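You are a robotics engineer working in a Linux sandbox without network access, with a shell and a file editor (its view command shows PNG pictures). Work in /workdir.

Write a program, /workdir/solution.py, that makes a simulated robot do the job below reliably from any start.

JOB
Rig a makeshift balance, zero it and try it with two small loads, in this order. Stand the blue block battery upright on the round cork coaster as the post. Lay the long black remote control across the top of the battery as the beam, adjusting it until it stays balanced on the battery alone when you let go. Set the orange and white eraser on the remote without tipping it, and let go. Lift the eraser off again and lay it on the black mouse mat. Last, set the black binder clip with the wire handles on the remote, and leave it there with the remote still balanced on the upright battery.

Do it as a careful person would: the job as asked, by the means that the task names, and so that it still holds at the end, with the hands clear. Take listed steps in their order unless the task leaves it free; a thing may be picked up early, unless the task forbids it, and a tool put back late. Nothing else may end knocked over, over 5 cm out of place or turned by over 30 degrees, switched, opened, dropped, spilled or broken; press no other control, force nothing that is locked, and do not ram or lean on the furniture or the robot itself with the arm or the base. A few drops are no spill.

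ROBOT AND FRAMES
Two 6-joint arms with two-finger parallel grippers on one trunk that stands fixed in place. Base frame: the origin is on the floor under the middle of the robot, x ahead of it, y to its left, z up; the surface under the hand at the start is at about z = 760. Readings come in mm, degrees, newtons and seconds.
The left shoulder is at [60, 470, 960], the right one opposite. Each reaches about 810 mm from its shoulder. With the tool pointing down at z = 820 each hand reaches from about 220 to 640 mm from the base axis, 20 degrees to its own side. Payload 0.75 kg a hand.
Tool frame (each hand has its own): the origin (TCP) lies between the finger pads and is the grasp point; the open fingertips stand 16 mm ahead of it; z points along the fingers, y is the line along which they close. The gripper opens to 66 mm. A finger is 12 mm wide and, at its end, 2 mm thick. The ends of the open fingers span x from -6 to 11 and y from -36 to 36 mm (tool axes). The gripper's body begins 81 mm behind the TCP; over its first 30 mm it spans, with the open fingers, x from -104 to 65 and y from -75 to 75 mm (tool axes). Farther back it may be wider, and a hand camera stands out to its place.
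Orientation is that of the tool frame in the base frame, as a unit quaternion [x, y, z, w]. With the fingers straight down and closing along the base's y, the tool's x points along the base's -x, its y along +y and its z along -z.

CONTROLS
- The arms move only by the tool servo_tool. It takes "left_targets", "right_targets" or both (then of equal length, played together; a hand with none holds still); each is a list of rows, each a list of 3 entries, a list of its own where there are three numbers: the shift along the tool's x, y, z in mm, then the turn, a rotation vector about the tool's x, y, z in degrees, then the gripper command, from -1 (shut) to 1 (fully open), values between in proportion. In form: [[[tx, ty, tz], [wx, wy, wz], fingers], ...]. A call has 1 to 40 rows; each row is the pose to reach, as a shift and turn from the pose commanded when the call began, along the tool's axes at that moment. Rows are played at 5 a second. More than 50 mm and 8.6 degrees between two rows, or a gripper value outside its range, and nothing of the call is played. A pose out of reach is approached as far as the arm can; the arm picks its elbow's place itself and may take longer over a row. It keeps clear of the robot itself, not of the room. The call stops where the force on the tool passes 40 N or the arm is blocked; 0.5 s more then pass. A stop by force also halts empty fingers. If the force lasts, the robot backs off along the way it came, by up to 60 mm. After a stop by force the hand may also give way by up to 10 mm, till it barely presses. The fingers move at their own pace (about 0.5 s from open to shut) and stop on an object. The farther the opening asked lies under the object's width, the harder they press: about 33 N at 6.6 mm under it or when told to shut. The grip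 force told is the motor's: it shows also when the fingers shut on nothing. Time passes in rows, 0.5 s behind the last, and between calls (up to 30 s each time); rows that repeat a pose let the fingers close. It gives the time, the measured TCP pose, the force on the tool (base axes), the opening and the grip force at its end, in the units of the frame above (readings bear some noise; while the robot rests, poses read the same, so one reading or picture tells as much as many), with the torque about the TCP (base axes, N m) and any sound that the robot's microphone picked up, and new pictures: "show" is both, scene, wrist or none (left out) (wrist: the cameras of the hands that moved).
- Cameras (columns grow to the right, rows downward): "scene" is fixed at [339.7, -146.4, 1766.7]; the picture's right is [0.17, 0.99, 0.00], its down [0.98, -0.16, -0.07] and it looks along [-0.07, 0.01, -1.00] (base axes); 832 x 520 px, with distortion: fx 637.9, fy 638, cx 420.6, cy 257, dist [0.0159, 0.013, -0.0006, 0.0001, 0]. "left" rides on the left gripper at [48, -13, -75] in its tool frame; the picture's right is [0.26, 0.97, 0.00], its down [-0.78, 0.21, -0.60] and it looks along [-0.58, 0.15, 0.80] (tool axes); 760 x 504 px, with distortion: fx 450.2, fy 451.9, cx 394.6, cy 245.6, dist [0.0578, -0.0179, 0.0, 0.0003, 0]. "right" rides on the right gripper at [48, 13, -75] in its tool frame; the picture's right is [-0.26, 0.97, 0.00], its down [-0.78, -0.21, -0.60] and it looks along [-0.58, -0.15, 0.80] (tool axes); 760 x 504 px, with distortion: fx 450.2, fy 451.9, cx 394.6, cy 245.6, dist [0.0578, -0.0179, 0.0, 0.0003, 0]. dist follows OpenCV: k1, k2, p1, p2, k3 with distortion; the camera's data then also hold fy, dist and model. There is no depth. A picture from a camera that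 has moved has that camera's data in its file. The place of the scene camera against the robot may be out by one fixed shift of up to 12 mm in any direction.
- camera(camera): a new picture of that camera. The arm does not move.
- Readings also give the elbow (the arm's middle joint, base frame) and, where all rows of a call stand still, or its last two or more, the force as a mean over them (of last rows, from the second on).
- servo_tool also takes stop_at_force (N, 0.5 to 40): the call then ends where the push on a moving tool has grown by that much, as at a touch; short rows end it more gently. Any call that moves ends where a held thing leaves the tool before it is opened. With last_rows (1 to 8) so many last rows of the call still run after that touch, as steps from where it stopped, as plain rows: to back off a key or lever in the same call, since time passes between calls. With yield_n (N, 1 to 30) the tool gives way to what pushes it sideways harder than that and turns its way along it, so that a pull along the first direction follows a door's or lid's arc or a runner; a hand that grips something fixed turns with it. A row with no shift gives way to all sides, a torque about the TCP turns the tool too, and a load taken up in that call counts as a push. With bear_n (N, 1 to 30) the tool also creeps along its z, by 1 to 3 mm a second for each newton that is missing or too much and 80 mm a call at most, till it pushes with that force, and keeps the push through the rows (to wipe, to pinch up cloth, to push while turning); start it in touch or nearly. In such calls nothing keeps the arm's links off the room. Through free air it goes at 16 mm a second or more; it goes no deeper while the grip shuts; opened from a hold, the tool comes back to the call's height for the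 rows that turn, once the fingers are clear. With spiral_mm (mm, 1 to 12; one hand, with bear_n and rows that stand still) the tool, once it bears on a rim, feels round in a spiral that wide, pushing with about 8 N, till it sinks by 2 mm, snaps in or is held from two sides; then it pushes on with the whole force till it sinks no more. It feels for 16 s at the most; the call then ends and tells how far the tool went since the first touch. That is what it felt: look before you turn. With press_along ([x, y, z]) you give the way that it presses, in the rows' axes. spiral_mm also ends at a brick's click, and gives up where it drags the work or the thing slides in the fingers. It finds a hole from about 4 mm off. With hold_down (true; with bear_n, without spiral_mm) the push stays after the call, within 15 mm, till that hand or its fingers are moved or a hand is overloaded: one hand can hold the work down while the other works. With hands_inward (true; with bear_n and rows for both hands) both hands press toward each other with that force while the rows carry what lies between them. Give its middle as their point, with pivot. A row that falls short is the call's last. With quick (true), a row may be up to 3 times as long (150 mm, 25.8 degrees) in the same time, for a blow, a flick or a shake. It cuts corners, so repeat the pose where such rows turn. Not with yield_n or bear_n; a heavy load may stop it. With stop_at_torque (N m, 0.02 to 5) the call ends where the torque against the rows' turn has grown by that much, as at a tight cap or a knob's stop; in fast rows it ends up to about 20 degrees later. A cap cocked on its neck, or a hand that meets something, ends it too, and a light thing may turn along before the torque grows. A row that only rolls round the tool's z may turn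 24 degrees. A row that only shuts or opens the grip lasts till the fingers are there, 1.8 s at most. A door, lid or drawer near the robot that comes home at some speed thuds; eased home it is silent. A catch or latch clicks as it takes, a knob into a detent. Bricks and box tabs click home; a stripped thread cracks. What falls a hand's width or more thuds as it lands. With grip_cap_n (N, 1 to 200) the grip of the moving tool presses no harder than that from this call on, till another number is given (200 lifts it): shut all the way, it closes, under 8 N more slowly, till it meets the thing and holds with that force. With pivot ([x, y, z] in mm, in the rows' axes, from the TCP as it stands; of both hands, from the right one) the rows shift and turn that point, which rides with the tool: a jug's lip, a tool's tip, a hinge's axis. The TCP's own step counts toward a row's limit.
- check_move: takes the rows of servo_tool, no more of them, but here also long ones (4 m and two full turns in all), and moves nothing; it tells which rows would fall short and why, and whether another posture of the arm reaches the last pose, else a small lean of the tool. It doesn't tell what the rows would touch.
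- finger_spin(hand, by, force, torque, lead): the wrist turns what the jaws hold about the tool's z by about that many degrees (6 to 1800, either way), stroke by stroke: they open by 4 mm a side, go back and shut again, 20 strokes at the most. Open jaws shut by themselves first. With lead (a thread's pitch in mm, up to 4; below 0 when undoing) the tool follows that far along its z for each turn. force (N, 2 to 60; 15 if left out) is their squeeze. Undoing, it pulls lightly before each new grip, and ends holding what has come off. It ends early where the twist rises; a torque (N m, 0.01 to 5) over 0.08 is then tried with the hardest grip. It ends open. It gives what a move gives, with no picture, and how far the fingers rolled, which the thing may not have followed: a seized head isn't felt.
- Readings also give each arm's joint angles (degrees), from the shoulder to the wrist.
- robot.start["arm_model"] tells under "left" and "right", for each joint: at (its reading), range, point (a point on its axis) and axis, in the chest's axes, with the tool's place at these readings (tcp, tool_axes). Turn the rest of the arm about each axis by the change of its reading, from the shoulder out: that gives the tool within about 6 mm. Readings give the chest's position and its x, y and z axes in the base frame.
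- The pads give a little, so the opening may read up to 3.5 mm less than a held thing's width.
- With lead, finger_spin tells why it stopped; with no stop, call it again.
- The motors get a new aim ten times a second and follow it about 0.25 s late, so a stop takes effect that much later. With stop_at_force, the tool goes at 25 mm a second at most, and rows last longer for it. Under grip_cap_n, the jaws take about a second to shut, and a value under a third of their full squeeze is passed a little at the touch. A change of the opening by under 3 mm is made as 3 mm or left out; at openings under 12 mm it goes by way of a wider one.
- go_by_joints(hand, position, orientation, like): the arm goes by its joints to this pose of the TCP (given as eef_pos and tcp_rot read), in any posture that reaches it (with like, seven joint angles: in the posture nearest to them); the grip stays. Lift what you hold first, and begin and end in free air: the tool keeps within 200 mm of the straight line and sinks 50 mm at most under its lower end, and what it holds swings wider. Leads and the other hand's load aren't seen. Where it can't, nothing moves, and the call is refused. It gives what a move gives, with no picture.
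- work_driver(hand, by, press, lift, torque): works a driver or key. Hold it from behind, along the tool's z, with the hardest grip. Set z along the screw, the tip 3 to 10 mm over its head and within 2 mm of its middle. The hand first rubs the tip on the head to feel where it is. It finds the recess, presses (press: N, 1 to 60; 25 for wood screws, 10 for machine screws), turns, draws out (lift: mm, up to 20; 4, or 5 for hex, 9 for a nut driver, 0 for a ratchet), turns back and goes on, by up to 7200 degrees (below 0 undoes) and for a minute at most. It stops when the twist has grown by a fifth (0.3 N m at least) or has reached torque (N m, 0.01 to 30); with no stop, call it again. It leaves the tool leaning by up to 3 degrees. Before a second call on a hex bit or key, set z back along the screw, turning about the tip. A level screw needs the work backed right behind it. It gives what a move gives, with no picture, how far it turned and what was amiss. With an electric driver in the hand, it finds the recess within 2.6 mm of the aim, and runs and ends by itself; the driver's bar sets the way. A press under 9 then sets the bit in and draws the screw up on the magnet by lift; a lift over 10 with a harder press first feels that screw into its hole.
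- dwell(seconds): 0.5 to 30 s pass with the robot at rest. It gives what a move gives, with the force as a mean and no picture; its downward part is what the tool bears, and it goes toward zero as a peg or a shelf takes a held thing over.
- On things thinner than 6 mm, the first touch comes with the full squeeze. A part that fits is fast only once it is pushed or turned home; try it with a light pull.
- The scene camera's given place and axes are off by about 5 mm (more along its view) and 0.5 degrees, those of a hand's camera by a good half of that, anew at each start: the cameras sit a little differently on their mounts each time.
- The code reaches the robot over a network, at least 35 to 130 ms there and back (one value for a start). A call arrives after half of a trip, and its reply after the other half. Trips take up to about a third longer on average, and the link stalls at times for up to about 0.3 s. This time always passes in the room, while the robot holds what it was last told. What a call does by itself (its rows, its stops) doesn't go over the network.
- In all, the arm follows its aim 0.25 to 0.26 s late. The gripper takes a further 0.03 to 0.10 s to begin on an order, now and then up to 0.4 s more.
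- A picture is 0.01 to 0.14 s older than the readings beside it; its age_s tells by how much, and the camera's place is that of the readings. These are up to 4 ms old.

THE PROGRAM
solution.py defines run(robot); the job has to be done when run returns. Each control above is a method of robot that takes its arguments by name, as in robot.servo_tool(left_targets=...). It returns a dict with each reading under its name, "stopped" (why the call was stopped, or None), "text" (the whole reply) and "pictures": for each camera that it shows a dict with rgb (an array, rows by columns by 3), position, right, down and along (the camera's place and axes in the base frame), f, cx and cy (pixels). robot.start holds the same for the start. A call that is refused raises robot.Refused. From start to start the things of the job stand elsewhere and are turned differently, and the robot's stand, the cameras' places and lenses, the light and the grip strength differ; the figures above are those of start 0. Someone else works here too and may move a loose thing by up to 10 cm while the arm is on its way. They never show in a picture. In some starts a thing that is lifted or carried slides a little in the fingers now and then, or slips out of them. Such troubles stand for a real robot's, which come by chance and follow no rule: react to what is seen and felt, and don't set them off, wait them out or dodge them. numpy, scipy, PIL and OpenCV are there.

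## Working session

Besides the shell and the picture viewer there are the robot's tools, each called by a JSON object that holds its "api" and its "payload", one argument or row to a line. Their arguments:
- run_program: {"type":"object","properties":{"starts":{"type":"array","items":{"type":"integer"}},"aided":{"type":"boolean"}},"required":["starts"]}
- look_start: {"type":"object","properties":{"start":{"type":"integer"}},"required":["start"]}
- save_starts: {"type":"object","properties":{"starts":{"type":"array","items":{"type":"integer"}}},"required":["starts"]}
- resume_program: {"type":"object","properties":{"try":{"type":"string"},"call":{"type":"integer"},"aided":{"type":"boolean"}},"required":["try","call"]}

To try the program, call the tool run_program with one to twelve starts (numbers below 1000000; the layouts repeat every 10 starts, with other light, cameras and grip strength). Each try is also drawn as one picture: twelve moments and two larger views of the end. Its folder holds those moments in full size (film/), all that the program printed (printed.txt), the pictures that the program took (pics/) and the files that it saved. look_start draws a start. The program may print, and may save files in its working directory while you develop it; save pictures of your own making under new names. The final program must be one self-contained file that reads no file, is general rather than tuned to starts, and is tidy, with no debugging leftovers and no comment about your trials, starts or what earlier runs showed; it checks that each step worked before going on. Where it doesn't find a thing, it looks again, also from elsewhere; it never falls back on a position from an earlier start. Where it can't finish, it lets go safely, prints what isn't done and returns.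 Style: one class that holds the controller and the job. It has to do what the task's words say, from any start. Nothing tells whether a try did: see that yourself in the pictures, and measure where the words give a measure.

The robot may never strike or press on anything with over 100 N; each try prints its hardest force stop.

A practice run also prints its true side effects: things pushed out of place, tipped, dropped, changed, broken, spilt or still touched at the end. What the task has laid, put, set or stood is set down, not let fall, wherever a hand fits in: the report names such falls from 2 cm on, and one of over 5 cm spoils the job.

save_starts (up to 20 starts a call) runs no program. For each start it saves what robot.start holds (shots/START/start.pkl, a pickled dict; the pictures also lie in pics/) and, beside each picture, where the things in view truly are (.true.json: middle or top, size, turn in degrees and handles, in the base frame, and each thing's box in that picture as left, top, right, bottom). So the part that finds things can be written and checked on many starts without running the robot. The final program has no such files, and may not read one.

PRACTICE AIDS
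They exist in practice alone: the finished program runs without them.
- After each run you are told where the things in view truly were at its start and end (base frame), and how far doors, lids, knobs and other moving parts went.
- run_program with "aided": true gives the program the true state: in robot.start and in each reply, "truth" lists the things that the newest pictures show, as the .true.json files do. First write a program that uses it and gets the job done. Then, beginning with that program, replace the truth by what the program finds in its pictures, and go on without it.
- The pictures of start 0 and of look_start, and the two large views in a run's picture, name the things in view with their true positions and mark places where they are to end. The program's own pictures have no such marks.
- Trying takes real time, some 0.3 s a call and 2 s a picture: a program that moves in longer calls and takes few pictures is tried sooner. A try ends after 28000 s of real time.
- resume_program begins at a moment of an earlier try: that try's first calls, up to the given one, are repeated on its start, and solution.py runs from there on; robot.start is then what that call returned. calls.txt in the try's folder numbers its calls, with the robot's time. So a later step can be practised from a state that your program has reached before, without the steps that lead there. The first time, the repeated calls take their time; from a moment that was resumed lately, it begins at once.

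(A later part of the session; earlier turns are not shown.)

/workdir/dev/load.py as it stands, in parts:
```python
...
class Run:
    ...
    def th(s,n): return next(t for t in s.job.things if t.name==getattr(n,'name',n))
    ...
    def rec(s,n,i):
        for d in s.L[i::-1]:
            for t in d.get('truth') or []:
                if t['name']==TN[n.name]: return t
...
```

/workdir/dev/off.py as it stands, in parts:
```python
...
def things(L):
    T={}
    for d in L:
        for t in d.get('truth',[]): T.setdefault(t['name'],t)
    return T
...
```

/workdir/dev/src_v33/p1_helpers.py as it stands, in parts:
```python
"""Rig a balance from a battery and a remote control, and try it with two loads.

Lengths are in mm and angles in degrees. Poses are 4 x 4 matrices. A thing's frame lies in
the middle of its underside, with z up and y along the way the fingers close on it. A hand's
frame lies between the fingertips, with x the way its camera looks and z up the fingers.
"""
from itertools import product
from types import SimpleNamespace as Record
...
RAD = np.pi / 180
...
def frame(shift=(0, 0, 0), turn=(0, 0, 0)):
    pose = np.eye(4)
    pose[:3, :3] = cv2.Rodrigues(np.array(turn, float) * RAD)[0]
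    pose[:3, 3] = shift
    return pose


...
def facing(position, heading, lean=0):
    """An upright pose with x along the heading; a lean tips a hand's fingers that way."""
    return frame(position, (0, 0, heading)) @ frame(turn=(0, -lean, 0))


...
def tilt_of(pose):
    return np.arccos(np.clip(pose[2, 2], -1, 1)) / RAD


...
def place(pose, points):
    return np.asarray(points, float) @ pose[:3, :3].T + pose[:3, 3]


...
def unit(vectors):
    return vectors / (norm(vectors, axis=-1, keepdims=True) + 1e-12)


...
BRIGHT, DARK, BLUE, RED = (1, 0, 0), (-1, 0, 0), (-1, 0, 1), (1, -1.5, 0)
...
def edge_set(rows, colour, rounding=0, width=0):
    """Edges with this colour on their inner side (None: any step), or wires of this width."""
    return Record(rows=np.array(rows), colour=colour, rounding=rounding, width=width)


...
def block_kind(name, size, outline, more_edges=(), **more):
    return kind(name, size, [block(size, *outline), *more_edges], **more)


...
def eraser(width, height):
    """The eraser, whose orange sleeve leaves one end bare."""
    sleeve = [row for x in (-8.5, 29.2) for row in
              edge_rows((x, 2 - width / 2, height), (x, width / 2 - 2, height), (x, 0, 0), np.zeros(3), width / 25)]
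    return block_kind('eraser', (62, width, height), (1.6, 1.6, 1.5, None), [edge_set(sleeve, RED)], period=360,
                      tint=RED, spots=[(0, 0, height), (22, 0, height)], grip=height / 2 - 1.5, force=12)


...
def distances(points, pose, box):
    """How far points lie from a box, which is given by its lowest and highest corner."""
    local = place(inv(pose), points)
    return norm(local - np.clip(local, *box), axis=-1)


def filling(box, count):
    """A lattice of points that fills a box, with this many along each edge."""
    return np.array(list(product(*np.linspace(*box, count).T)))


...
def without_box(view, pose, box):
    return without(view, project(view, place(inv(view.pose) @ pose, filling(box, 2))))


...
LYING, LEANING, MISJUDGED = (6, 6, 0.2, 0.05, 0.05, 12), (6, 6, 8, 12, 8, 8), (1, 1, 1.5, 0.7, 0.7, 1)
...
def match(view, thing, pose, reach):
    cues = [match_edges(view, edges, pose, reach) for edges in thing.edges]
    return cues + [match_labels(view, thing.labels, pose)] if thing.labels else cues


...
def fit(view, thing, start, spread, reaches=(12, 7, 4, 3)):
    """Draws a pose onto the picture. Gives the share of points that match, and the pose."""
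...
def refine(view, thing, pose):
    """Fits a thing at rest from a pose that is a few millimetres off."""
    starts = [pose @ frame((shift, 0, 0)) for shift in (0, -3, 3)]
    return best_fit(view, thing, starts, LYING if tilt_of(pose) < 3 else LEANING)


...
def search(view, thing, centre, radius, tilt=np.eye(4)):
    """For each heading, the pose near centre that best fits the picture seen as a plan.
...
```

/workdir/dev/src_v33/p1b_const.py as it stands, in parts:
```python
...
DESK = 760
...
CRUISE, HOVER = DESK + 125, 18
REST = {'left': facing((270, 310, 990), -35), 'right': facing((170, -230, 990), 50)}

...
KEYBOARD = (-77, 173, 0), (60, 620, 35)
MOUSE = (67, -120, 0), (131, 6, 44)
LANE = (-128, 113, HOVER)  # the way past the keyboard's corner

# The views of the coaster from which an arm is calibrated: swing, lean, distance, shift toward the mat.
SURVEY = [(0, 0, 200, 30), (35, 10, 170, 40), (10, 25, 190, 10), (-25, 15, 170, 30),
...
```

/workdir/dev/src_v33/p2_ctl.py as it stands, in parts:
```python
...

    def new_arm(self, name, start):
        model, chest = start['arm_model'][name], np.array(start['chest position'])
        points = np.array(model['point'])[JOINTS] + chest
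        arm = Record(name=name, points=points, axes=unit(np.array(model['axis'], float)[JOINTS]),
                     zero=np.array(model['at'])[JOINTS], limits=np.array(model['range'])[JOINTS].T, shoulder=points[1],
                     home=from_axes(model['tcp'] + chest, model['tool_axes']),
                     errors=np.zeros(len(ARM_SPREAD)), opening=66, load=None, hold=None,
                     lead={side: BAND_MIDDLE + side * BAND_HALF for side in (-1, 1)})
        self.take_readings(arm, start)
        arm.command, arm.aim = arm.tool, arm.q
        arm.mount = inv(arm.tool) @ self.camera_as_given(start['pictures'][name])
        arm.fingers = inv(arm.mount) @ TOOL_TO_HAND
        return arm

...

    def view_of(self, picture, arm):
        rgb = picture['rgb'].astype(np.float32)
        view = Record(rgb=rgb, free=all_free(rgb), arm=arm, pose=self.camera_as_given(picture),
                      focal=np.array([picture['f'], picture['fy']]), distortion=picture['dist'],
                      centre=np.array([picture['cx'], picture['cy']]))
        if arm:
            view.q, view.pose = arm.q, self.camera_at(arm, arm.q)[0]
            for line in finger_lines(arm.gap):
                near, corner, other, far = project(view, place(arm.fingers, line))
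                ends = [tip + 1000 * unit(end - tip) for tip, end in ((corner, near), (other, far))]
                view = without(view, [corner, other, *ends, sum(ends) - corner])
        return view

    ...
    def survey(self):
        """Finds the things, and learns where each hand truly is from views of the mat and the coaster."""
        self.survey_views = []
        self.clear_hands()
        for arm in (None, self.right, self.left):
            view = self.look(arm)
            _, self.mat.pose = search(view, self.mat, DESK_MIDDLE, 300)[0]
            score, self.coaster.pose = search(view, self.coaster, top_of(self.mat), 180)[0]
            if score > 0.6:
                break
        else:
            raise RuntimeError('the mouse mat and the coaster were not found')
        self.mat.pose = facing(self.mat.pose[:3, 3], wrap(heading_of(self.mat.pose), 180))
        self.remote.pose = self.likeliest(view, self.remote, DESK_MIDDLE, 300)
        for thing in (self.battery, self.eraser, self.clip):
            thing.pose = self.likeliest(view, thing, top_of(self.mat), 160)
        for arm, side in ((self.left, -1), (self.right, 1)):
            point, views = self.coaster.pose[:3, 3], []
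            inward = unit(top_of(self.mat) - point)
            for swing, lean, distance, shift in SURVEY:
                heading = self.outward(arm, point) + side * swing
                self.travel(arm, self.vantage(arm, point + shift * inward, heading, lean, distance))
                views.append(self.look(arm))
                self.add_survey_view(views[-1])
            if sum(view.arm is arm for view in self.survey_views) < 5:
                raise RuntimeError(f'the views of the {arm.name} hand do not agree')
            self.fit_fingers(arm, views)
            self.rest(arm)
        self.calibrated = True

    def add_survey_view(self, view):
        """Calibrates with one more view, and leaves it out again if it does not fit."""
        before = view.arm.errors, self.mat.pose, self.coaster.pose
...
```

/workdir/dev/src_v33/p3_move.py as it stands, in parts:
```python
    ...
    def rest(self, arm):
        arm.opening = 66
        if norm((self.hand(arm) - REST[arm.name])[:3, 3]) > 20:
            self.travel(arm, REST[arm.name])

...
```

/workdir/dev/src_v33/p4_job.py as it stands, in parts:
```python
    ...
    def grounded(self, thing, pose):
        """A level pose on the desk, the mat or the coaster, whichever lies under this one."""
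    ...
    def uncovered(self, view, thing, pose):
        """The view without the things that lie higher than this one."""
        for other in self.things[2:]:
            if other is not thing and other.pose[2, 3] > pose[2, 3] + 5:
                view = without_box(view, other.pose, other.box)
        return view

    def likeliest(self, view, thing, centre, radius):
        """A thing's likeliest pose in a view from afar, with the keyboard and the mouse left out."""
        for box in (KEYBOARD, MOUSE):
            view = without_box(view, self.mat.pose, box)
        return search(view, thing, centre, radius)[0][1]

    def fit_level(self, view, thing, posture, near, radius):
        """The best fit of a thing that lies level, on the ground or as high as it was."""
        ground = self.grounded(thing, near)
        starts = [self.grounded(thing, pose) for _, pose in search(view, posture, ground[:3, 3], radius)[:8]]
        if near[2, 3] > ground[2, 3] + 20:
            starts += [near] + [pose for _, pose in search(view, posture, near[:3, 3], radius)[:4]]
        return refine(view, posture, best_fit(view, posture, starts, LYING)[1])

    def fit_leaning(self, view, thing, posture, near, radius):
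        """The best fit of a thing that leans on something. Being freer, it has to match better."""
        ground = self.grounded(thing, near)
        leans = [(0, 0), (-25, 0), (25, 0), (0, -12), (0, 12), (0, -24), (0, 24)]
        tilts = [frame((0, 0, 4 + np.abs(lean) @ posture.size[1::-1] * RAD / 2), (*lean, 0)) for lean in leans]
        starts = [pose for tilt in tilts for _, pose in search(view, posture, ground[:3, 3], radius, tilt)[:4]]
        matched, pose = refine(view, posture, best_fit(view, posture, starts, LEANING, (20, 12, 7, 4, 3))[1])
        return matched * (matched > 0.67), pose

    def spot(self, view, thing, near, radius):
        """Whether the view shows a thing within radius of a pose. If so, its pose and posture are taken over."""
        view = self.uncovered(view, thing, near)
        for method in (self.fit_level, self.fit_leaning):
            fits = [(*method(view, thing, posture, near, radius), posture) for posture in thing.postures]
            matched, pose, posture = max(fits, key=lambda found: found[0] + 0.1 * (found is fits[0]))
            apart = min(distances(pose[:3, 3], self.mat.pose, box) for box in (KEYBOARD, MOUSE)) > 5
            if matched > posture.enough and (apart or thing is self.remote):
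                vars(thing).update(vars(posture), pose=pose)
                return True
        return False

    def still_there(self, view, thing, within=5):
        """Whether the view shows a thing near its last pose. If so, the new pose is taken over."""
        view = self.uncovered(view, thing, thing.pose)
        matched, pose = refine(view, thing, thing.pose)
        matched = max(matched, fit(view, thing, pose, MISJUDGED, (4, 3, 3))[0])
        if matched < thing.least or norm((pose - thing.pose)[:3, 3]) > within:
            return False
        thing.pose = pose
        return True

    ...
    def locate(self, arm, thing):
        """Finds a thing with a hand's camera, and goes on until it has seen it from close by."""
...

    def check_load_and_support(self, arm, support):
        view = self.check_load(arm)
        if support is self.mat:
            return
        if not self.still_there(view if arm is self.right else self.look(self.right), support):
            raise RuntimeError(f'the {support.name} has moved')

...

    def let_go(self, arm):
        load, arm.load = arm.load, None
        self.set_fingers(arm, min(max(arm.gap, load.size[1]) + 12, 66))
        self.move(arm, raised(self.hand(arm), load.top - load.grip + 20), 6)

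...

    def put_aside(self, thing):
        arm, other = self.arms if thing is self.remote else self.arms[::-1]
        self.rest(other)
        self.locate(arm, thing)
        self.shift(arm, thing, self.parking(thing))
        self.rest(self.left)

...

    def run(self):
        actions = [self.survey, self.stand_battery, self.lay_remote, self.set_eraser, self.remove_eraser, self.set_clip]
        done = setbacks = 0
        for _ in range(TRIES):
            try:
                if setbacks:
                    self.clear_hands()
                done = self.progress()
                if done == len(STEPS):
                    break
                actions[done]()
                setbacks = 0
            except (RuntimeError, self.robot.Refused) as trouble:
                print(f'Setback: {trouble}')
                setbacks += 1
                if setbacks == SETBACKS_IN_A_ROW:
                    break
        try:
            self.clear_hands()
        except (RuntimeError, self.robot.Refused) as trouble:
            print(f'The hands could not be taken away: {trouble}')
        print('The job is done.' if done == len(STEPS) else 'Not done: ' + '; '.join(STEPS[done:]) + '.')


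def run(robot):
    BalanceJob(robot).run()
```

View /workdir/runs/025_start149/film.png

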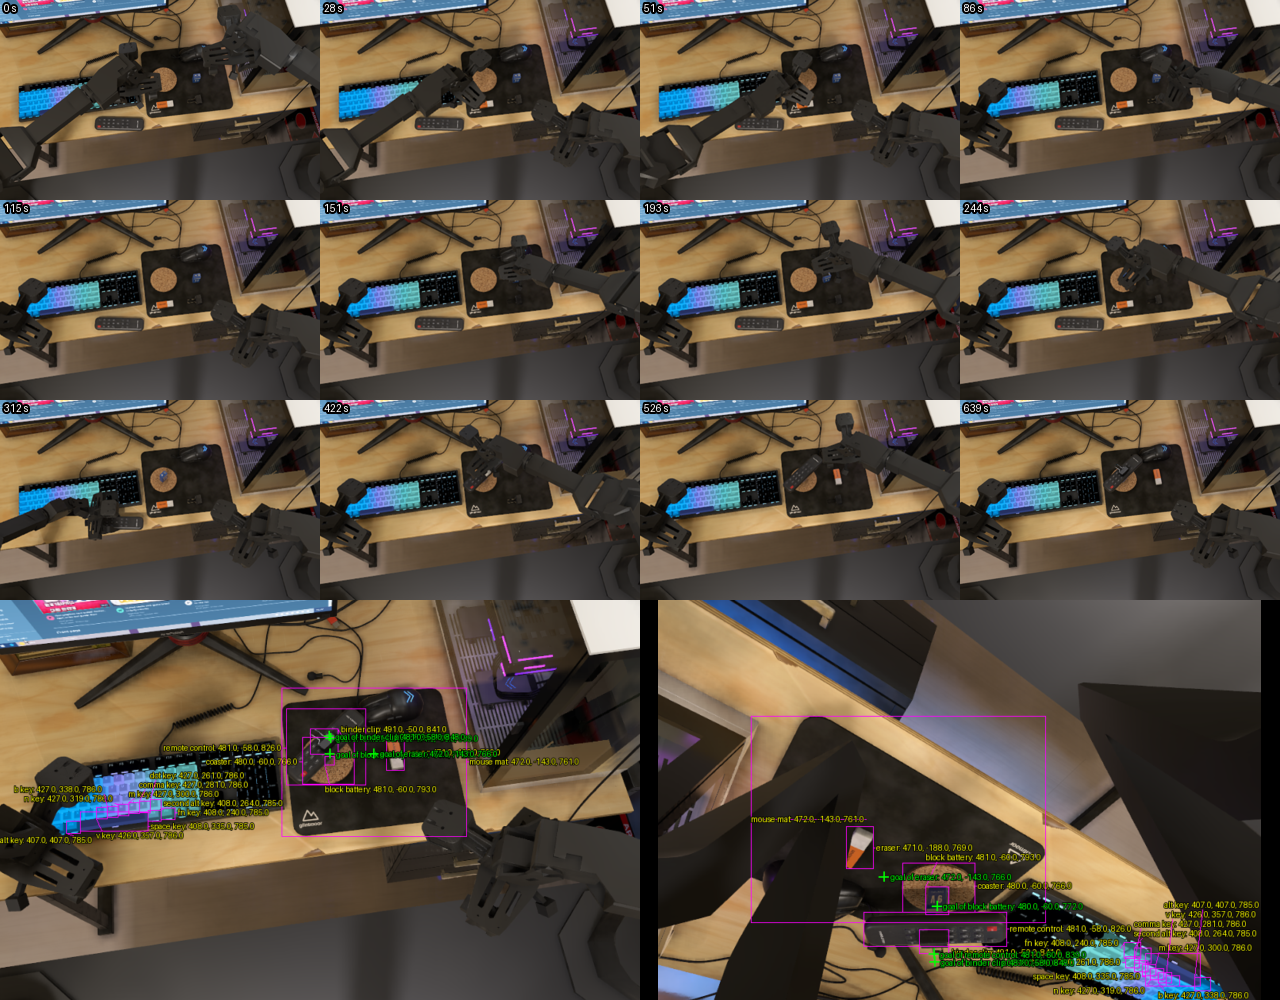

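```bash
cd /workdir; python3 - <<'E'
import re
def sub(f,a,b):
    s=open(f).read(); assert s.count(a)==1,(f,a,s.count(a)); open(f,'w').write(s.replace(a,b))
sub('src/p1b_const.py',"'right': facing((170, -230, 990), 50)","'right': facing((165, -295, 960), 70)")
sub('src/p1b_const.py',"MOUSE = (67, -120, 0), (131, 6, 44)\n","MOUSE = (67, -120, 0), (131, 6, 44)\nCABLES = (145, -188, 0), (400, 400, 10)\nCLUTTER = KEYBOARD, MOUSE, CABLES\n")
sub('src/p2_ctl.py',"""            self.rest(arm)
        self.calibrated = True
""","""            self.rest(arm)
        self.calibrated = True
        for load in (self.clip, self.eraser):
            self.locate(self.right, load)
""")
s=open('src/p4_job.py').read()
a=s.index("    def likeliest("); b=s.index("    def still_there(")
s=s[:a]+'''    def likeliest(self, view, thing, centre, radius):
        """A thing's likeliest pose in a view from afar, with the clutter left out."""
        for box in CLUTTER:
            view = without_box(view, self.mat.pose, box)
        return search(view, thing, centre, radius)[0][1]

    def could_rest(self, thing, posture, pose):
        """A small thing lies clear of the clutter, and if it slants, it leans from the ground on another thing."""
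        if thing is self.remote:
            return True
        if min(distances(pose[:3, 3], self.mat.pose, box) for box in CLUTTER) < 5:
            return False
        points = place(pose, filling(posture.box, 3))
        prop = min(distances(points, other.pose, other.box).min() for other in self.things[1:] if other is not thing)
        return tilt_of(pose) < 10 or tilt_of(pose) < 35 and prop < 10 and -5 < points[:, 2].min() - DESK < 13

    def fit_at_rest(self, view, thing, posture, starts, *limits):
        """The best fit from these starts in which the thing could rest."""
        fits = [fit(view, posture, start, *limits) for start in starts]
        _, pose = max(fits, key=lambda found: found[0] * self.could_rest(thing, posture, found[1]))
        matched, pose = refine(view, posture, pose)
        return matched * self.could_rest(thing, posture, pose), pose

    def fit_level(self, view, thing, posture, near, radius):
        """The best fit of a thing that lies level, on the ground or as high as it was."""
        ground = self.grounded(thing, near)
        found = search(view, posture, ground[:3, 3], radius)[:6]
        found += search(view, posture, found[0][1][:3, 3], 25)[:4]
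        starts = [self.grounded(thing, pose) for _, pose in found]
        if near[2, 3] > ground[2, 3] + 20:
            starts += [near] + [pose for _, pose in search(view, posture, near[:3, 3], radius)[:4]]
        return self.fit_at_rest(view, thing, posture, starts, LYING)

    def fit_leaning(self, view, thing, posture, near, radius):
        """The best fit of a thing that leans on something. Being freer, it has to match better."""
        ground = self.grounded(thing, near)
        leans = [(0, 0), (-25, 0), (25, 0), (0, -12), (0, 12), (0, -24), (0, 24)]
        tilts = [frame((0, 0, 4 + np.abs(lean) @ posture.size[1::-1] * RAD / 2), (*lean, 0)) for lean in leans]
        starts = [pose for tilt in tilts for _, pose in search(view, posture, ground[:3, 3], radius, tilt)[:4]]
        matched, pose = self.fit_at_rest(view, thing, posture, starts, LEANING, (20, 12, 7, 4, 3))
        return matched * (matched > 0.67), pose

    def spot(self, view, thing, near, radius):
        """Whether the view shows a thing within radius of a pose. If so, its pose and posture are taken over."""
        view = self.uncovered(view, thing, near)
        for method in (self.fit_level, self.fit_leaning):
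            fits = [(*method(view, thing, posture, near, radius), posture) for posture in thing.postures]
            matched, pose, posture = max(fits, key=lambda found: found[0] + 0.1 * (found is fits[0]))
            if matched > posture.enough:
                vars(thing).update(vars(posture), pose=pose)
                return True
        return False

'''+s[b:]
open('src/p4_job.py','w').write(s)
sub('src/p1_helpers.py',"tint=RED, spots=[(0, 0, height), (22, 0, height)], grip=height / 2 - 1.5, force=12)","tint=RED, spots=[(0, 0, height), (22, 0, height)], enough=0.66, grip=height / 2 - 1.5, force=12)")
E
grep -n "enough=0.66" src/p1_helpers.py | awk '{print length($0)}'
(timeout 560 python3 dev/t_false.py 1 025_start14{0,1,2,3,4,5} > /tmp/f1.txt 2>&1 &) ; timeout 560 python3 dev/t_false.py 2 025_start14{6,7,8,9} 025_start153 025_start132 > /tmp/f2.txt 2>&1; sleep 10; cat /tmp/f1.txt /tmp/f2.txt | grep -v done; cat /tmp/f1.txt /tmp/f2.txt | grep -c done
```

```text
122
27
```

```bash
cd /workdir; python3 - <<'E'
s=open('src/p1_helpers.py').read()
a="""    return block_kind('eraser', (62, width, height), (1.6, 1.6, 1.5, None), [edge_set(sleeve, RED)], period=360,
                      tint=RED, spots=[(0, 0, height), (22, 0, height)], enough=0.66, grip=height / 2 - 1.5, force=12)"""
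b="""    return block_kind('eraser', (62, width, height), (1.6, 1.6, 1.5, None), [edge_set(sleeve, RED)], period=360,
                      tint=RED, spots=[(0, 0, height), (22, 0, height)],
                      enough=0.66, grip=height / 2 - 1.5, force=12)"""
assert a in s; open('src/p1_helpers.py','w').write(s.replace(a,b))
E
cat > dev/t_true.py <<'E'
exec(open('/workdir/dev/load.py').read())
for n in sys.argv[1:]:
    R=Run(n); j=R.job; cnt=0; seen=set(); worst={}
    for l in R.trace.splitlines():
        m=re.match(r' *(\d+) +\d+ +spot (\w+) (.*?) ([0-9./]+) (None|at \[(.*?)\])',l)
        if not m: continue
        i=int(m.group(1)); v=R.view(i); th=R.th(m.group(3)); rec=R.rec(th,i)
        key=(th.name,tuple(np.round(np.array(rec['centre'])/8)),m.group(5)=='None')
        if key in seen: continue
        seen.add(key)
        look=place(v.hand,-(120+.4*th.size[0])*unit(inv(v.arm.fingers)[:3,3])); near=th.pose if norm(th.pose[:3,3]-look)<15 else facing(look,0)
        t0=time.time(); ok=j.spot(v,th,near,110); cnt+=1
        e=norm(place(th.pose,(15*(th is j.clip),0,th.size[2]/2))-place(R.off,rec['centre']))
        if ok!=(m.group(5)!='None') or ok and e>5.5: print(n,i,th.name,'was',m.group(4),m.group(5)[:4],'now',ok,'err %.0f'%e,'tilt %.0f/%s'%(tilt_of(th.pose),rec['tilt']),'%.1fs'%(time.time()-t0),flush=True)
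    print(n,cnt,'checked',flush=True)
E
(timeout 570 python3 dev/t_true.py 023_start120 023_start125 020_start118 019_start113 021_start118 021_start114 021_start113 025_start153 > /tmp/f1.txt 2>&1 &) ; timeout 570 python3 dev/t_true.py 020_start117 020_start111 019_start112 021_start100 021_start102 021_start117 024_start120 023_start123 023_start129 > /tmp/f2.txt 2>&1; sleep 5; cat /tmp/f1.txt /tmp/f2.txt
```

```text
023_start120 3 checked
023_start125 12 checked
020_start118 421 binder clip was 0.41/0.61 at [ now False err 70 tilt 5/97 9.3s
020_start118 17 checked
019_start113 13 checked
021_start118 11 checked
021_start114 12 checked
020_start117 14 checked
020_start111 13 checked
019_start112 13 checked
021_start100 12 checked
021_start102 10 checked
021_start117 5 checked
024_start120 12 checked
023_start123 10 checked
023_start129 11 checked
```

```bash
cd /workdir; python3 -m pyflakes --version; python3 -m flake8 --version; python3 -m pycodestyle --version; cat $(ls src/p[0-9]*.py | LC_ALL=C sort) > /tmp/final.py; awk 'length($0)>120{print FILENAME":"FNR": "length($0)}' /tmp/final.py; grep -n " $" /tmp/final.py | head; python3 - <<'E'
import ast,re
src=open('/tmp/final.py').read(); t=ast.parse(src)
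names=[n.name for n in ast.walk(t) if isinstance(n,ast.FunctionDef)]
for n in t.body:
    if isinstance(n,ast.Assign):
        for x in n.targets:
            names+=[y.id for y in ast.walk(x) if isinstance(y,ast.Name)]
print('unused:',[n for n in names if len(re.findall(r'\b'+n+r'\b',src))<2])
print('no docstring:',[(n.name,n.end_lineno-n.lineno) for n in ast.walk(t) if isinstance(n,ast.FunctionDef) and not ast.get_docstring(n) and n.end_lineno-n.lineno>2])
for f in ast.walk(t):
    if isinstance(f,ast.FunctionDef):
        st={y.id for y in ast.walk(f) if isinstance(y,ast.Name) and isinstance(y.ctx,ast.Store)}|{a.arg for a in f.args.args}
        ld={y.id for y in ast.walk(f) if isinstance(y,ast.Name) and isinstance(y.ctx,ast.Load)}
        if st-ld-{'_'}: print(f.name,st-ld)
print(re.findall(r'\n{4,}.*',src), len(src.splitlines()))
E
```

```text
unused: ['__init__']
no docstring: [('frame', 4), ('from_axes', 4), ('finger_edges', 3), ('__init__', 7), ('new_arm', 12), ('take_readings', 6), ('view_of', 11), ('rest', 3), ('check_load_and_support', 5), ('let_go', 3), ('put_aside', 5), ('run', 21)]
['\n\n\n\n\n# ---------------------------------------------------------------- the robot and the room'] 1282
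python3.13: No module named pyflakes
python3.13: No module named flake8
python3.13: No module named pycodestyle
```

```bash
cd /workdir; python3 - <<'E'
def sub(f,a,b):
    s=open(f).read(); assert s.count(a)==1,(f,a,s.count(a)); open(f,'w').write(s.replace(a,b))
s=open('src/p1_helpers.py').read().rstrip('\n')+'\n'; open('src/p1_helpers.py','w').write(s)
s=open('src/p1b_const.py').read().lstrip('\n'); open('src/p1b_const.py','w').write('\n\n'+s)
sub('src/p1_helpers.py','''two loads.

Lengths''','''two loads.

Things are found by fitting their outlines to the pictures. Each arm is first calibrated against
the mouse mat and the coaster, since its readings are some millimetres and degrees off. The left
hand lays the remote; the right hand moves all else, and looks whether each step has worked.

Lengths''')
sub('src/p2_ctl.py','''    def new_arm(self, name, start):
''','''    def new_arm(self, name, start):
        """An arm's geometry and state. While it has a load, hold is the load's pose in the hand's frame."""
''')
sub('src/p2_ctl.py','''    def view_of(self, picture, arm):
''','''    def view_of(self, picture, arm):
        """A picture with its camera's calibrated pose, and with the fingers marked as hiding their part of it."""
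''')
sub('src/p4_job.py','''    def check_load_and_support(self, arm, support):
''','''    def check_load_and_support(self, arm, support):
        """Looks at the load in the fingers, and at what is to bear it."""
''')
sub('src/p4_job.py','''    def let_go(self, arm):
''','''    def let_go(self, arm):
        """Opens the fingers a little, and lifts them straight up until they are clear."""
''')
sub('src/p4_job.py','''    def put_aside(self, thing):
''','''    def put_aside(self, thing):
        """Finds a thing that is in the way, and parks it."""
''')
sub('src/p4_job.py','''    def run(self):
''','''    def run(self):
        """Does the first step that is still open, until none is left or the setbacks do not end."""
        troubles = RuntimeError, ValueError, cv2.error, self.robot.Refused
''')
sub('src/p4_job.py','''            except (RuntimeError, self.robot.Refused) as trouble:
                print(f'Setback''','''            except troubles as trouble:
                print(f'Setback''')
sub('src/p4_job.py','''        except (RuntimeError, self.robot.Refused) as trouble:
            print(f'The hands''','''        except troubles as trouble:
            print(f'The hands''')
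E
cp -r src dev/src_v34; dev/mk.sh; awk 'length($0)>120{print FILENAME":"FNR": "length($0)}' src/*.py
```

```text
1432 solution.py
```

{"api": "run_program", "payload": {
  "starts": [153,100,150,151,154,155],
  "aided": true
}}

```text
start 153: the program ran to its end; ended at 572 s after 280 calls; force stops 0; side effects: none; picture: runs/026_start153/film.png
truly, at the start (base frame, mm): block battery middle [410.0, -180.0, 787.0], turned -90.0 degrees; coaster middle [430.0, -60.0, 766.0], turned -90.0 degrees; remote control middle [283.0, 124.0, 769.0], turned 13.0 degrees; eraser middle [330.0, -50.0, 769.0], turned -90.0 degrees; mouse mat middle [421.0, -143.0, 761.0], turned -91.0 degrees; binder clip middle [330.0, -160.0, 771.0], turned 0.0 degrees; computer glass door middle [549.0, -331.0, 996.0], turned to 0.0 degrees (shut 0.0, open 48.0); number pad dot key middle [360.0, 66.0, 785.0], slid to -0.0 (shut 0.0, open 4.0); number pad zero key middle [360.0, 95.0, 785.0], slid to -0.0 (shut 0.0, open 4.0); number pad enter key middle [370.0, 47.0, 786.0], slid to -0.0 (shut 0.0, open 4.0); number pad three key middle [379.0, 66.0, 786.0], slid to -0.0 (shut 0.0, open 4.0); number pad two key middle [379.0, 85.0, 786.0], slid to -0.0 (shut 0.0, open 4.0); right key middle [359.0, 128.0, 785.0], slid to -0.0 (shut 0.0, open 4.0); number pad one key middle [379.0, 104.0, 786.0], slid to -0.0 (shut 0.0, open 4.0); down key middle [359.0, 147.0, 785.0], slid to -0.0 (shut 0.0, open 4.0); number pad six key middle [398.0, 66.0, 787.0], slid to -0.0 (shut 0.0, open 4.0)
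truly, at the end (base frame, mm): block battery middle [432.0, -57.0, 793.0], turned -56.0 degrees; coaster middle [430.0, -60.0, 766.0], turned -90.0 degrees; remote control middle [431.0, -57.0, 826.0], turned 34.0 degrees; eraser middle [422.0, -186.0, 769.0], turned 180.0 degrees; mouse mat middle [422.0, -143.0, 761.0], turned -91.0 degrees; binder clip middle [442.0, -49.0, 841.0], turned -55.0 degrees; space key middle [358.0, 335.0, 785.0], slid to -0.0 (shut 0.0, open 4.0); second alt key middle [358.0, 264.0, 785.0], slid to -0.0 (shut 0.0, open 4.0); n key middle [377.0, 319.0, 786.0], slid to -0.0 (shut 0.0, open 4.0); m key middle [377.0, 300.0, 786.0], slid to -0.0 (shut 0.0, open 4.0); b key middle [377.0, 338.0, 786.0], slid to -0.0 (shut 0.0, open 4.0); comma key middle [377.0, 281.0, 786.0], slid to -0.0 (shut 0.0, open 4.0); fn key middle [358.0, 240.0, 785.0], slid to -0.0 (shut 0.0, open 4.0); v key middle [376.0, 357.0, 786.0], slid to -0.0 (shut 0.0, open 4.0); dot key middle [377.0, 262.0, 786.0], slid to -0.0 (shut 0.0, open 4.0); j key middle [396.0, 309.0, 787.0], slid to -0.0 (shut 0.0, open 4.0)
truly, parts that move: computer glass door turns from 0 (shut) to 48 (open) degrees: 0 at the start, 0 to 0 on the way, 0 at the end; number pad dot key slides from 0 (shut) to 4 (open) mm: -0 at the start, -0 to -0 on the way, -0 at the end; number pad zero key slides from 0 (shut) to 4 (open) mm: -0 at the start, -0 to -0 on the way, -0 at the end; number pad enter key slides from 0 (shut) to 4 (open) mm: -0 at the start, -0 to -0 on the way, -0 at the end; number pad three key slides from 0 (shut) to 4 (open) mm: -0 at the start, -0 to -0 on the way, -0 at the end; number pad two key slides from 0 (shut) to 4 (open) mm: -0 at the start, -0 to -0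 on the way, -0 at the end; right key slides from 0 (shut) to 4 (open) mm: -0 at the start, -0 to -0 on the way, -0 at the end; number pad one key slides from 0 (shut) to 4 (open) mm: -0 at the start, -0 to -0 on the way, -0 at the end
key 339.7
The job is done.
calls 281 pictures 61 real 569 s events 4

start 100: the program ran to its end; ended at 630 s after 305 calls; force stops 0; side effects: none; picture: runs/026_start100/film.png
truly, at the start (base frame, mm): block battery middle [410.0, -180.0, 787.0], turned -90.0 degrees; coaster middle [430.0, -60.0, 766.0], turned -90.0 degrees; remote control middle [290.0, 168.0, 769.0], turned 175.0 degrees; eraser middle [330.0, -50.0, 769.0], turned -90.0 degrees; mouse mat middle [421.0, -143.0, 761.0], turned -91.0 degrees; binder clip middle [330.0, -160.0, 771.0], turned 0.0 degrees; number pad enter key middle [370.0, 47.0, 786.0], slid to -0.0 (shut 0.0, open 4.0); number pad dot key middle [360.0, 66.0, 785.0], slid to -0.0 (shut 0.0, open 4.0); number pad three key middle [379.0, 66.0, 786.0], slid to -0.0 (shut 0.0, open 4.0); number pad plus key middle [408.0, 47.0, 788.0], slid to -0.0 (shut 0.0, open 4.0); number pad six key middle [398.0, 66.0, 787.0], slid to -0.0 (shut 0.0, open 4.0); number pad two key middle [379.0, 85.0, 786.0], slid to -0.0 (shut 0.0, open 4.0); number pad zero key middle [360.0, 95.0, 785.0], slid to -0.0 (shut 0.0, open 4.0); number pad nine key middle [417.0, 67.0, 788.0], slid to -0.0 (shut 0.0, open 4.0); number pad five key middle [398.0, 85.0, 787.0], slid to -0.0 (shut 0.0, open 4.0); number pad minus key middle [436.0, 48.0, 790.0], slid to -0.0 (shut 0.0, open 4.0)
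truly, at the end (base frame, mm): block battery middle [430.0, -59.0, 793.0], turned -50.0 degrees; coaster middle [430.0, -60.0, 766.0], turned -90.0 degrees; remote control middle [430.0, -58.0, 826.0], turned -140.0 degrees; eraser middle [422.0, -187.0, 769.0], turned -180.0 degrees; mouse mat middle [422.0, -142.0, 761.0], turned -91.0 degrees; binder clip middle [440.0, -49.0, 841.0], turned -49.0 degrees; space key middle [358.0, 335.0, 785.0], slid to -0.0 (shut 0.0, open 4.0); second alt key middle [358.0, 264.0, 785.0], slid to -0.0 (shut 0.0, open 4.0); n key middle [377.0, 319.0, 786.0], slid to -0.0 (shut 0.0, open 4.0); m key middle [377.0, 300.0, 786.0], slid to -0.0 (shut 0.0, open 4.0); b key middle [377.0, 338.0, 786.0], slid to -0.0 (shut 0.0, open 4.0); comma key middle [377.0, 281.0, 786.0], slid to -0.0 (shut 0.0, open 4.0); fn key middle [358.0, 240.0, 785.0], slid to -0.0 (shut 0.0, open 4.0); dot key middle [377.0, 262.0, 786.0], slid to -0.0 (shut 0.0, open 4.0); j key middle [396.0, 309.0, 787.0], slid to -0.0 (shut 0.0, open 4.0); h key middle [396.0, 328.0, 787.0], slid to -0.0 (shut 0.0, open 4.0)
truly, parts that move: number pad enter key slides from 0 (shut) to 4 (open) mm: -0 at the start, -0 to -0 on the way, -0 at the end; number pad dot key slides from 0 (shut) to 4 (open) mm: -0 at the start, -0 to -0 on the way, -0 at the end; number pad three key slides from 0 (shut) to 4 (open) mm: -0 at the start, -0 to -0 on the way, -0 at the end; number pad plus key slides from 0 (shut) to 4 (open) mm: -0 at the start, -0 to -0 on the way, -0 at the end; number pad six key slides from 0 (shut) to 4 (open) mm: -0 at the start, -0 to -0 on the way, -0 at the end; number pad two key slides from 0 (shut) to 4 (open) mm: -0 at the start, -0 to -0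 on the way, -0 at the end; number pad zero key slides from 0 (shut) to 4 (open) mm: -0 at the start, -0 to -0 on the way, -0 at the end; number pad nine key slides from 0 (shut) to 4 (open) mm: -0 at the start, -0 to -0 on the way, -0 at the end
key 341.4
The job is done.
calls 306 pictures 61 real 624 s events 10

start 150: the program ran to its end; ended at 1843 s after 389 calls; force stops 0; side effects: none; picture: runs/026_start150/film.png
truly, at the start (base frame, mm): block battery middle [410.0, -180.0, 787.0], turned -90.0 degrees; coaster middle [430.0, -60.0, 766.0], turned -90.0 degrees; remote control middle [290.0, 168.0, 769.0], turned 175.0 degrees; eraser middle [330.0, -50.0, 769.0], turned -90.0 degrees; mouse mat middle [421.0, -143.0, 761.0], turned -91.0 degrees; binder clip middle [330.0, -160.0, 771.0], turned 0.0 degrees; number pad enter key middle [370.0, 47.0, 786.0], slid to -0.0 (shut 0.0, open 4.0); number pad dot key middle [360.0, 66.0, 785.0], slid to -0.0 (shut 0.0, open 4.0); number pad three key middle [379.0, 66.0, 786.0], slid to -0.0 (shut 0.0, open 4.0); number pad zero key middle [360.0, 95.0, 785.0], slid to -0.0 (shut 0.0, open 4.0); number pad two key middle [379.0, 85.0, 786.0], slid to -0.0 (shut 0.0, open 4.0); number pad six key middle [398.0, 66.0, 787.0], slid to -0.0 (shut 0.0, open 4.0); number pad plus key middle [408.0, 47.0, 788.0], slid to -0.0 (shut 0.0, open 4.0); number pad one key middle [379.0, 104.0, 786.0], slid to -0.0 (shut 0.0, open 4.0); number pad five key middle [398.0, 85.0, 787.0], slid to -0.0 (shut 0.0, open 4.0); right key middle [359.0, 128.0, 785.0], slid to -0.0 (shut 0.0, open 4.0)
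truly, at the end (base frame, mm): block battery middle [432.0, -59.0, 793.0], turned -55.0 degrees; coaster middle [431.0, -59.0, 766.0], turned -90.0 degrees; remote control middle [369.0, -95.0, 780.0], turned 34.0 degrees; eraser middle [319.0, -92.0, 769.0], turned 36.0 degrees; mouse mat middle [422.0, -142.0, 761.0], turned -91.0 degrees; binder clip middle [330.0, -160.0, 771.0], turned 0.0 degrees; space key middle [358.0, 335.0, 785.0], slid to -0.0 (shut 0.0, open 4.0); second alt key middle [358.0, 264.0, 785.0], slid to -0.0 (shut 0.0, open 4.0); m key middle [377.0, 300.0, 786.0], slid to -0.0 (shut 0.0, open 4.0); n key middle [377.0, 319.0, 786.0], slid to -0.0 (shut 0.0, open 4.0); comma key middle [377.0, 281.0, 786.0], slid to -0.0 (shut 0.0, open 4.0); b key middle [377.0, 338.0, 786.0], slid to -0.0 (shut 0.0, open 4.0); fn key middle [358.0, 240.0, 785.0], slid to -0.0 (shut 0.0, open 4.0); dot key middle [377.0, 262.0, 786.0], slid to -0.0 (shut 0.0, open 4.0); v key middle [376.0, 357.0, 786.0], slid to -0.0 (shut 0.0, open 4.0); j key middle [396.0, 309.0, 787.0], slid to -0.0 (shut 0.0, open 4.0)
truly, parts that move: number pad enter key slides from 0 (shut) to 4 (open) mm: -0 at the start, -0 to -0 on the way, -0 at the end; number pad dot key slides from 0 (shut) to 4 (open) mm: -0 at the start, -0 to -0 on the way, -0 at the end; number pad three key slides from 0 (shut) to 4 (open) mm: -0 at the start, -0 to -0 on the way, -0 at the end; number pad zero key slides from 0 (shut) to 4 (open) mm: -0 at the start, -0 to -0 on the way, -0 at the end; number pad two key slides from 0 (shut) to 4 (open) mm: -0 at the start, -0 to -0 on the way, -0 at the end; number pad six key slides from 0 (shut) to 4 (open) mm: -0 at the start, -0 to -0 on the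 way, -0 at the end; number pad plus key slides from 0 (shut) to 4 (open) mm: -0 at the start, -0 to -0 on the way, -0 at the end; number pad one key slides from 0 (shut) to 4 (open) mm: -0 at the start, -0 to -0 on the way, -0 at the end
key 277.9
Setback: stopped in row 23 (right hand): the held thing left the tool; the commanded pose is now the measured one
Setback: the remote control was not found
Setback: the remote control was not found
Setback: the remote control was not found
Setback: the remote control was not found
Setback: the remote control was not found
Setback: the remote control was not found
Not done: set the eraser on the remote; lay the eraser on the mouse mat; set the binder clip on the remote.
calls 390 pictures 136 real 2301 s events 9

start 151: the program ran to its end; ended at 598 s after 286 calls; force stops 0; side effects: none; picture: runs/026_start151/film.png
truly, at the start (base frame, mm): block battery middle [410.0, -130.0, 787.0], turned -90.0 degrees; coaster middle [430.0, -10.0, 766.0], turned -90.0 degrees; remote control middle [274.0, 205.0, 769.0], turned 5.0 degrees; eraser middle [330.0, 0.0, 769.0], turned -90.0 degrees; mouse mat middle [421.0, -93.0, 761.0], turned -91.0 degrees; binder clip middle [330.0, -110.0, 771.0], turned 0.0 degrees; number pad enter key middle [370.0, 97.0, 786.0], slid to -0.0 (shut 0.0, open 4.0); number pad dot key middle [360.0, 116.0, 785.0], slid to -0.0 (shut 0.0, open 4.0); number pad three key middle [379.0, 116.0, 786.0], slid to -0.0 (shut 0.0, open 4.0); number pad plus key middle [408.0, 97.0, 788.0], slid to -0.0 (shut 0.0, open 4.0); number pad six key middle [398.0, 116.0, 787.0], slid to -0.0 (shut 0.0, open 4.0); number pad two key middle [379.0, 135.0, 786.0], slid to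 -0.0 (shut 0.0, open 4.0); number pad zero key middle [360.0, 145.0, 785.0], slid to -0.0 (shut 0.0, open 4.0); number pad five key middle [398.0, 135.0, 787.0], slid to -0.0 (shut 0.0, open 4.0); number pad nine key middle [417.0, 117.0, 788.0], slid to -0.0 (shut 0.0, open 4.0); number pad one key middle [379.0, 154.0, 786.0], slid to -0.0 (shut 0.0, open 4.0)
truly, at the end (base frame, mm): block battery middle [430.0, -9.0, 793.0], turned -53.0 degrees; coaster middle [430.0, -10.0, 766.0], turned -90.0 degrees; remote control middle [429.0, -10.0, 826.0], turned 37.0 degrees; eraser middle [421.0, -139.0, 769.0], turned 180.0 degrees; mouse mat middle [422.0, -93.0, 761.0], turned -91.0 degrees; binder clip middle [440.0, -1.0, 841.0], turned -53.0 degrees; second alt key middle [358.0, 314.0, 785.0], slid to -0.0 (shut 0.0, open 4.0); fn key middle [358.0, 290.0, 785.0], slid to -0.0 (shut 0.0, open 4.0); menu key middle [359.0, 266.0, 785.0], slid to -0.0 (shut 0.0, open 4.0); dot key middle [377.0, 312.0, 786.0], slid to -0.0 (shut 0.0, open 4.0); slash key middle [377.0, 292.0, 786.0], slid to -0.0 (shut 0.0, open 4.0); comma key middle [377.0, 331.0, 786.0], slid to -0.0 (shut 0.0, open 4.0); second ctrl key middle [359.0, 242.0, 785.0], slid to -0.0 (shut 0.0, open 4.0); second shift key middle [378.0, 257.0, 786.0], slid to -0.0 (shut 0.0, open 4.0); space key middle [358.0, 385.0, 785.0], slid to -0.0 (shut 0.0, open 4.0); semicolon key middle [396.0, 302.0, 787.0], slid to -0.0 (shut 0.0, open 4.0)
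truly, parts that move: number pad enter key slides from 0 (shut) to 4 (open) mm: -0 at the start, -0 to -0 on the way, -0 at the end; number pad dot key slides from 0 (shut) to 4 (open) mm: -0 at the start, -0 to -0 on the way, -0 at the end; number pad three key slides from 0 (shut) to 4 (open) mm: -0 at the start, -0 to -0 on the way, -0 at the end; number pad plus key slides from 0 (shut) to 4 (open) mm: -0 at the start, -0 to -0 on the way, -0 at the end; number pad six key slides from 0 (shut) to 4 (open) mm: -0 at the start, -0 to -0 on the way, -0 at the end; number pad two key slides from 0 (shut) to 4 (open) mm: -0 at the start, -0 to -0 on the way, -0 at the end; number pad zero key slides from 0 (shut) to 4 (open) mm: -0 at the start, -0 to -0 on the way, -0 at the end; number pad five key slides from 0 (shut) to 4 (open) mm: -0 at the start, -0 to -0 on the way, -0 at the end
key 264.7
The job is done.
calls 287 pictures 61 real 598 s events 2

start 154: the program ran to its end; ended at 743 s after 341 calls; force stops 0; side effects: none; picture: runs/026_start154/film.png
truly, at the start (base frame, mm): block battery middle [410.0, -130.0, 787.0], turned -90.0 degrees; coaster middle [430.0, -10.0, 766.0], turned -90.0 degrees; remote control middle [279.0, 190.0, 769.0], turned -172.0 degrees; eraser middle [330.0, 0.0, 769.0], turned -90.0 degrees; mouse mat middle [421.0, -93.0, 761.0], turned -91.0 degrees; binder clip middle [330.0, -110.0, 771.0], turned 0.0 degrees; number pad dot key middle [360.0, 116.0, 785.0], slid to -0.0 (shut 0.0, open 4.0); number pad enter key middle [370.0, 97.0, 786.0], slid to -0.0 (shut 0.0, open 4.0); number pad zero key middle [360.0, 145.0, 785.0], slid to -0.0 (shut 0.0, open 4.0); number pad three key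 middle [379.0, 116.0, 786.0], slid to -0.0 (shut 0.0, open 4.0); number pad two key middle [379.0, 135.0, 786.0], slid to -0.0 (shut 0.0, open 4.0); number pad one key middle [379.0, 154.0, 786.0], slid to -0.0 (shut 0.0, open 4.0); number pad six key middle [398.0, 116.0, 787.0], slid to -0.0 (shut 0.0, open 4.0); number pad five key middle [398.0, 135.0, 787.0], slid to -0.0 (shut 0.0, open 4.0); right key middle [359.0, 178.0, 785.0], slid to -0.0 (shut 0.0, open 4.0); number pad four key middle [398.0, 155.0, 787.0], slid to -0.0 (shut 0.0, open 4.0)
truly, at the end (base frame, mm): block battery middle [430.0, -12.0, 793.0], turned -55.0 degrees; coaster middle [431.0, -10.0, 766.0], turned -90.0 degrees; remote control middle [430.0, -12.0, 826.0], turned -144.0 degrees; eraser middle [421.0, -138.0, 769.0], turned -179.0 degrees; mouse mat middle [422.0, -93.0, 761.0], turned -91.0 degrees; binder clip middle [419.0, -22.0, 841.0], turned 126.0 degrees; second alt key middle [358.0, 314.0, 785.0], slid to -0.0 (shut 0.0, open 4.0); fn key middle [358.0, 290.0, 785.0], slid to -0.0 (shut 0.0, open 4.0); menu key middle [359.0, 266.0, 785.0], slid to -0.0 (shut 0.0, open 4.0); dot key middle [377.0, 312.0, 786.0], slid to -0.0 (shut 0.0, open 4.0); slash key middle [377.0, 292.0, 786.0], slid to -0.0 (shut 0.0, open 4.0); comma key middle [377.0, 331.0, 786.0], slid to -0.0 (shut 0.0, open 4.0); second ctrl key middle [359.0, 242.0, 785.0], slid to -0.0 (shut 0.0, open 4.0); m key middle [377.0, 350.0, 786.0], slid to -0.0 (shut 0.0, open 4.0); space key middle [358.0, 385.0, 785.0], slid to -0.0 (shut 0.0, open 4.0); second shift key middle [378.0, 257.0, 786.0], slid to -0.0 (shut 0.0, open 4.0)
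truly, parts that move: number pad dot key slides from 0 (shut) to 4 (open) mm: -0 at the start, -0 to -0 on the way, -0 at the end; number pad enter key slides from 0 (shut) to 4 (open) mm: -0 at the start, -0 to -0 on the way, -0 at the end; number pad zero key slides from 0 (shut) to 4 (open) mm: -0 at the start, -0 to -0 on the way, -0 at the end; number pad three key slides from 0 (shut) to 4 (open) mm: -0 at the start, -0 to -0 on the way, -0 at the end; number pad two key slides from 0 (shut) to 4 (open) mm: -0 at the start, -0 to -0 on the way, -0 at the end; number pad one key slides from 0 (shut) to 4 (open) mm: -0 at the start, -0 to -0 on the way, -0 at the end; number pad six key slides from 0 (shut) to 4 (open) mm: -0 at the start, -0 to -0 on the way, -0 at the end; number pad five key slides from 0 (shut) to 4 (open) mm: -0 at the start, -0 to -0 on the way, -0 at the end
key 319.2
Setback: the binder clip is not where it was
Setback: stopped in row 8 (right hand): the held thing left the tool; the commanded pose is now the measured one
The job is done.
calls 342 pictures 72 real 695 s events 6

start 155: the program ran to its end; ended at 593 s after 293 calls; force stops 0; side effects: none; picture: runs/026_start155/film.png
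truly, at the start (base frame, mm): block battery middle [460.0, -130.0, 787.0], turned -90.0 degrees; coaster middle [480.0, -10.0, 766.0], turned -90.0 degrees; remote control middle [336.0, 164.0, 769.0], turned -179.0 degrees; eraser middle [380.0, 0.0, 769.0], turned -90.0 degrees; mouse mat middle [471.0, -93.0, 761.0], turned -91.0 degrees; binder clip middle [380.0, -110.0, 771.0], turned 0.0 degrees; number pad enter key middle [420.0, 97.0, 786.0], slid to -0.0 (shut 0.0, open 4.0); number pad dot key middle [410.0, 116.0, 785.0], slid to -0.0 (shut 0.0, open 4.0); number pad three key middle [429.0, 116.0, 786.0], slid to -0.0 (shut 0.0, open 4.0); number pad zero key middle [410.0, 145.0, 785.0], slid to -0.0 (shut 0.0, open 4.0); number pad two key middle [429.0, 135.0, 786.0], slid to -0.0 (shut 0.0, open 4.0); number pad six key middle [448.0, 116.0, 787.0], slid to -0.0 (shut 0.0, open 4.0); number pad plus key middle [458.0, 97.0, 788.0], slid to -0.0 (shut 0.0, open 4.0); number pad one key middle [429.0, 154.0, 786.0], slid to -0.0 (shut 0.0, open 4.0); number pad five key middle [448.0, 135.0, 787.0], slid to -0.0 (shut 0.0, open 4.0); number pad nine key middle [467.0, 117.0, 788.0], slid to -0.0 (shut 0.0, open 4.0)
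truly, at the end (base frame, mm): block battery middle [481.0, -8.0, 793.0], turned -48.0 degrees; coaster middle [481.0, -9.0, 766.0], turned -90.0 degrees; remote control middle [480.0, -9.0, 826.0], turned -139.0 degrees; eraser middle [471.0, -137.0, 769.0], turned -180.0 degrees; mouse mat middle [472.0, -92.0, 761.0], turned -91.0 degrees; binder clip middle [491.0, 1.0, 841.0], turned -48.0 degrees; second alt key middle [408.0, 314.0, 785.0], slid to -0.0 (shut 0.0, open 4.0); fn key middle [408.0, 290.0, 785.0], slid to -0.0 (shut 0.0, open 4.0); menu key middle [409.0, 266.0, 785.0], slid to -0.0 (shut 0.0, open 4.0); second ctrl key middle [409.0, 242.0, 785.0], slid to -0.0 (shut 0.0, open 4.0); dot key middle [427.0, 311.0, 786.0], slid to -0.0 (shut 0.0, open 4.0); slash key middle [427.0, 292.0, 786.0], slid to -0.0 (shut 0.0, open 4.0); comma key middle [427.0, 331.0, 786.0], slid to -0.0 (shut 0.0, open 4.0); space key middle [408.0, 385.0, 785.0], slid to -0.0 (shut 0.0, open 4.0); m key middle [427.0, 350.0, 786.0], slid to -0.0 (shut 0.0, open 4.0); second shift key middle [428.0, 257.0, 786.0], slid to -0.0 (shut 0.0, open 4.0)
truly, parts that move: number pad enter key slides from 0 (shut) to 4 (open) mm: -0 at the start, -0 to -0 on the way, -0 at the end; number pad dot key slides from 0 (shut) to 4 (open) mm: -0 at the start, -0 to -0 on the way, -0 at the end; number pad three key slides from 0 (shut) to 4 (open) mm: -0 at the start, -0 to -0 on the way, -0 at the end; number pad zero key slides from 0 (shut) to 4 (open) mm: -0 at the start, -0 to -0 on the way, -0 at the end; number pad two key slides from 0 (shut) to 4 (open) mm: -0 at the start, -0 to -0 on the way, -0 at the end; number pad six key slides from 0 (shut) to 4 (open) mm: -0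 at the start, -0 to -0 on the way, -0 at the end; number pad plus key slides from 0 (shut) to 4 (open) mm: -0 at the start, -0 to -0 on the way, -0 at the end; number pad one key slides from 0 (shut) to 4 (open) mm: -0 at the start, -0 to -0 on the way, -0 at the end
key 322.3
The job is done.
calls 294 pictures 61 real 595 s events 7
```

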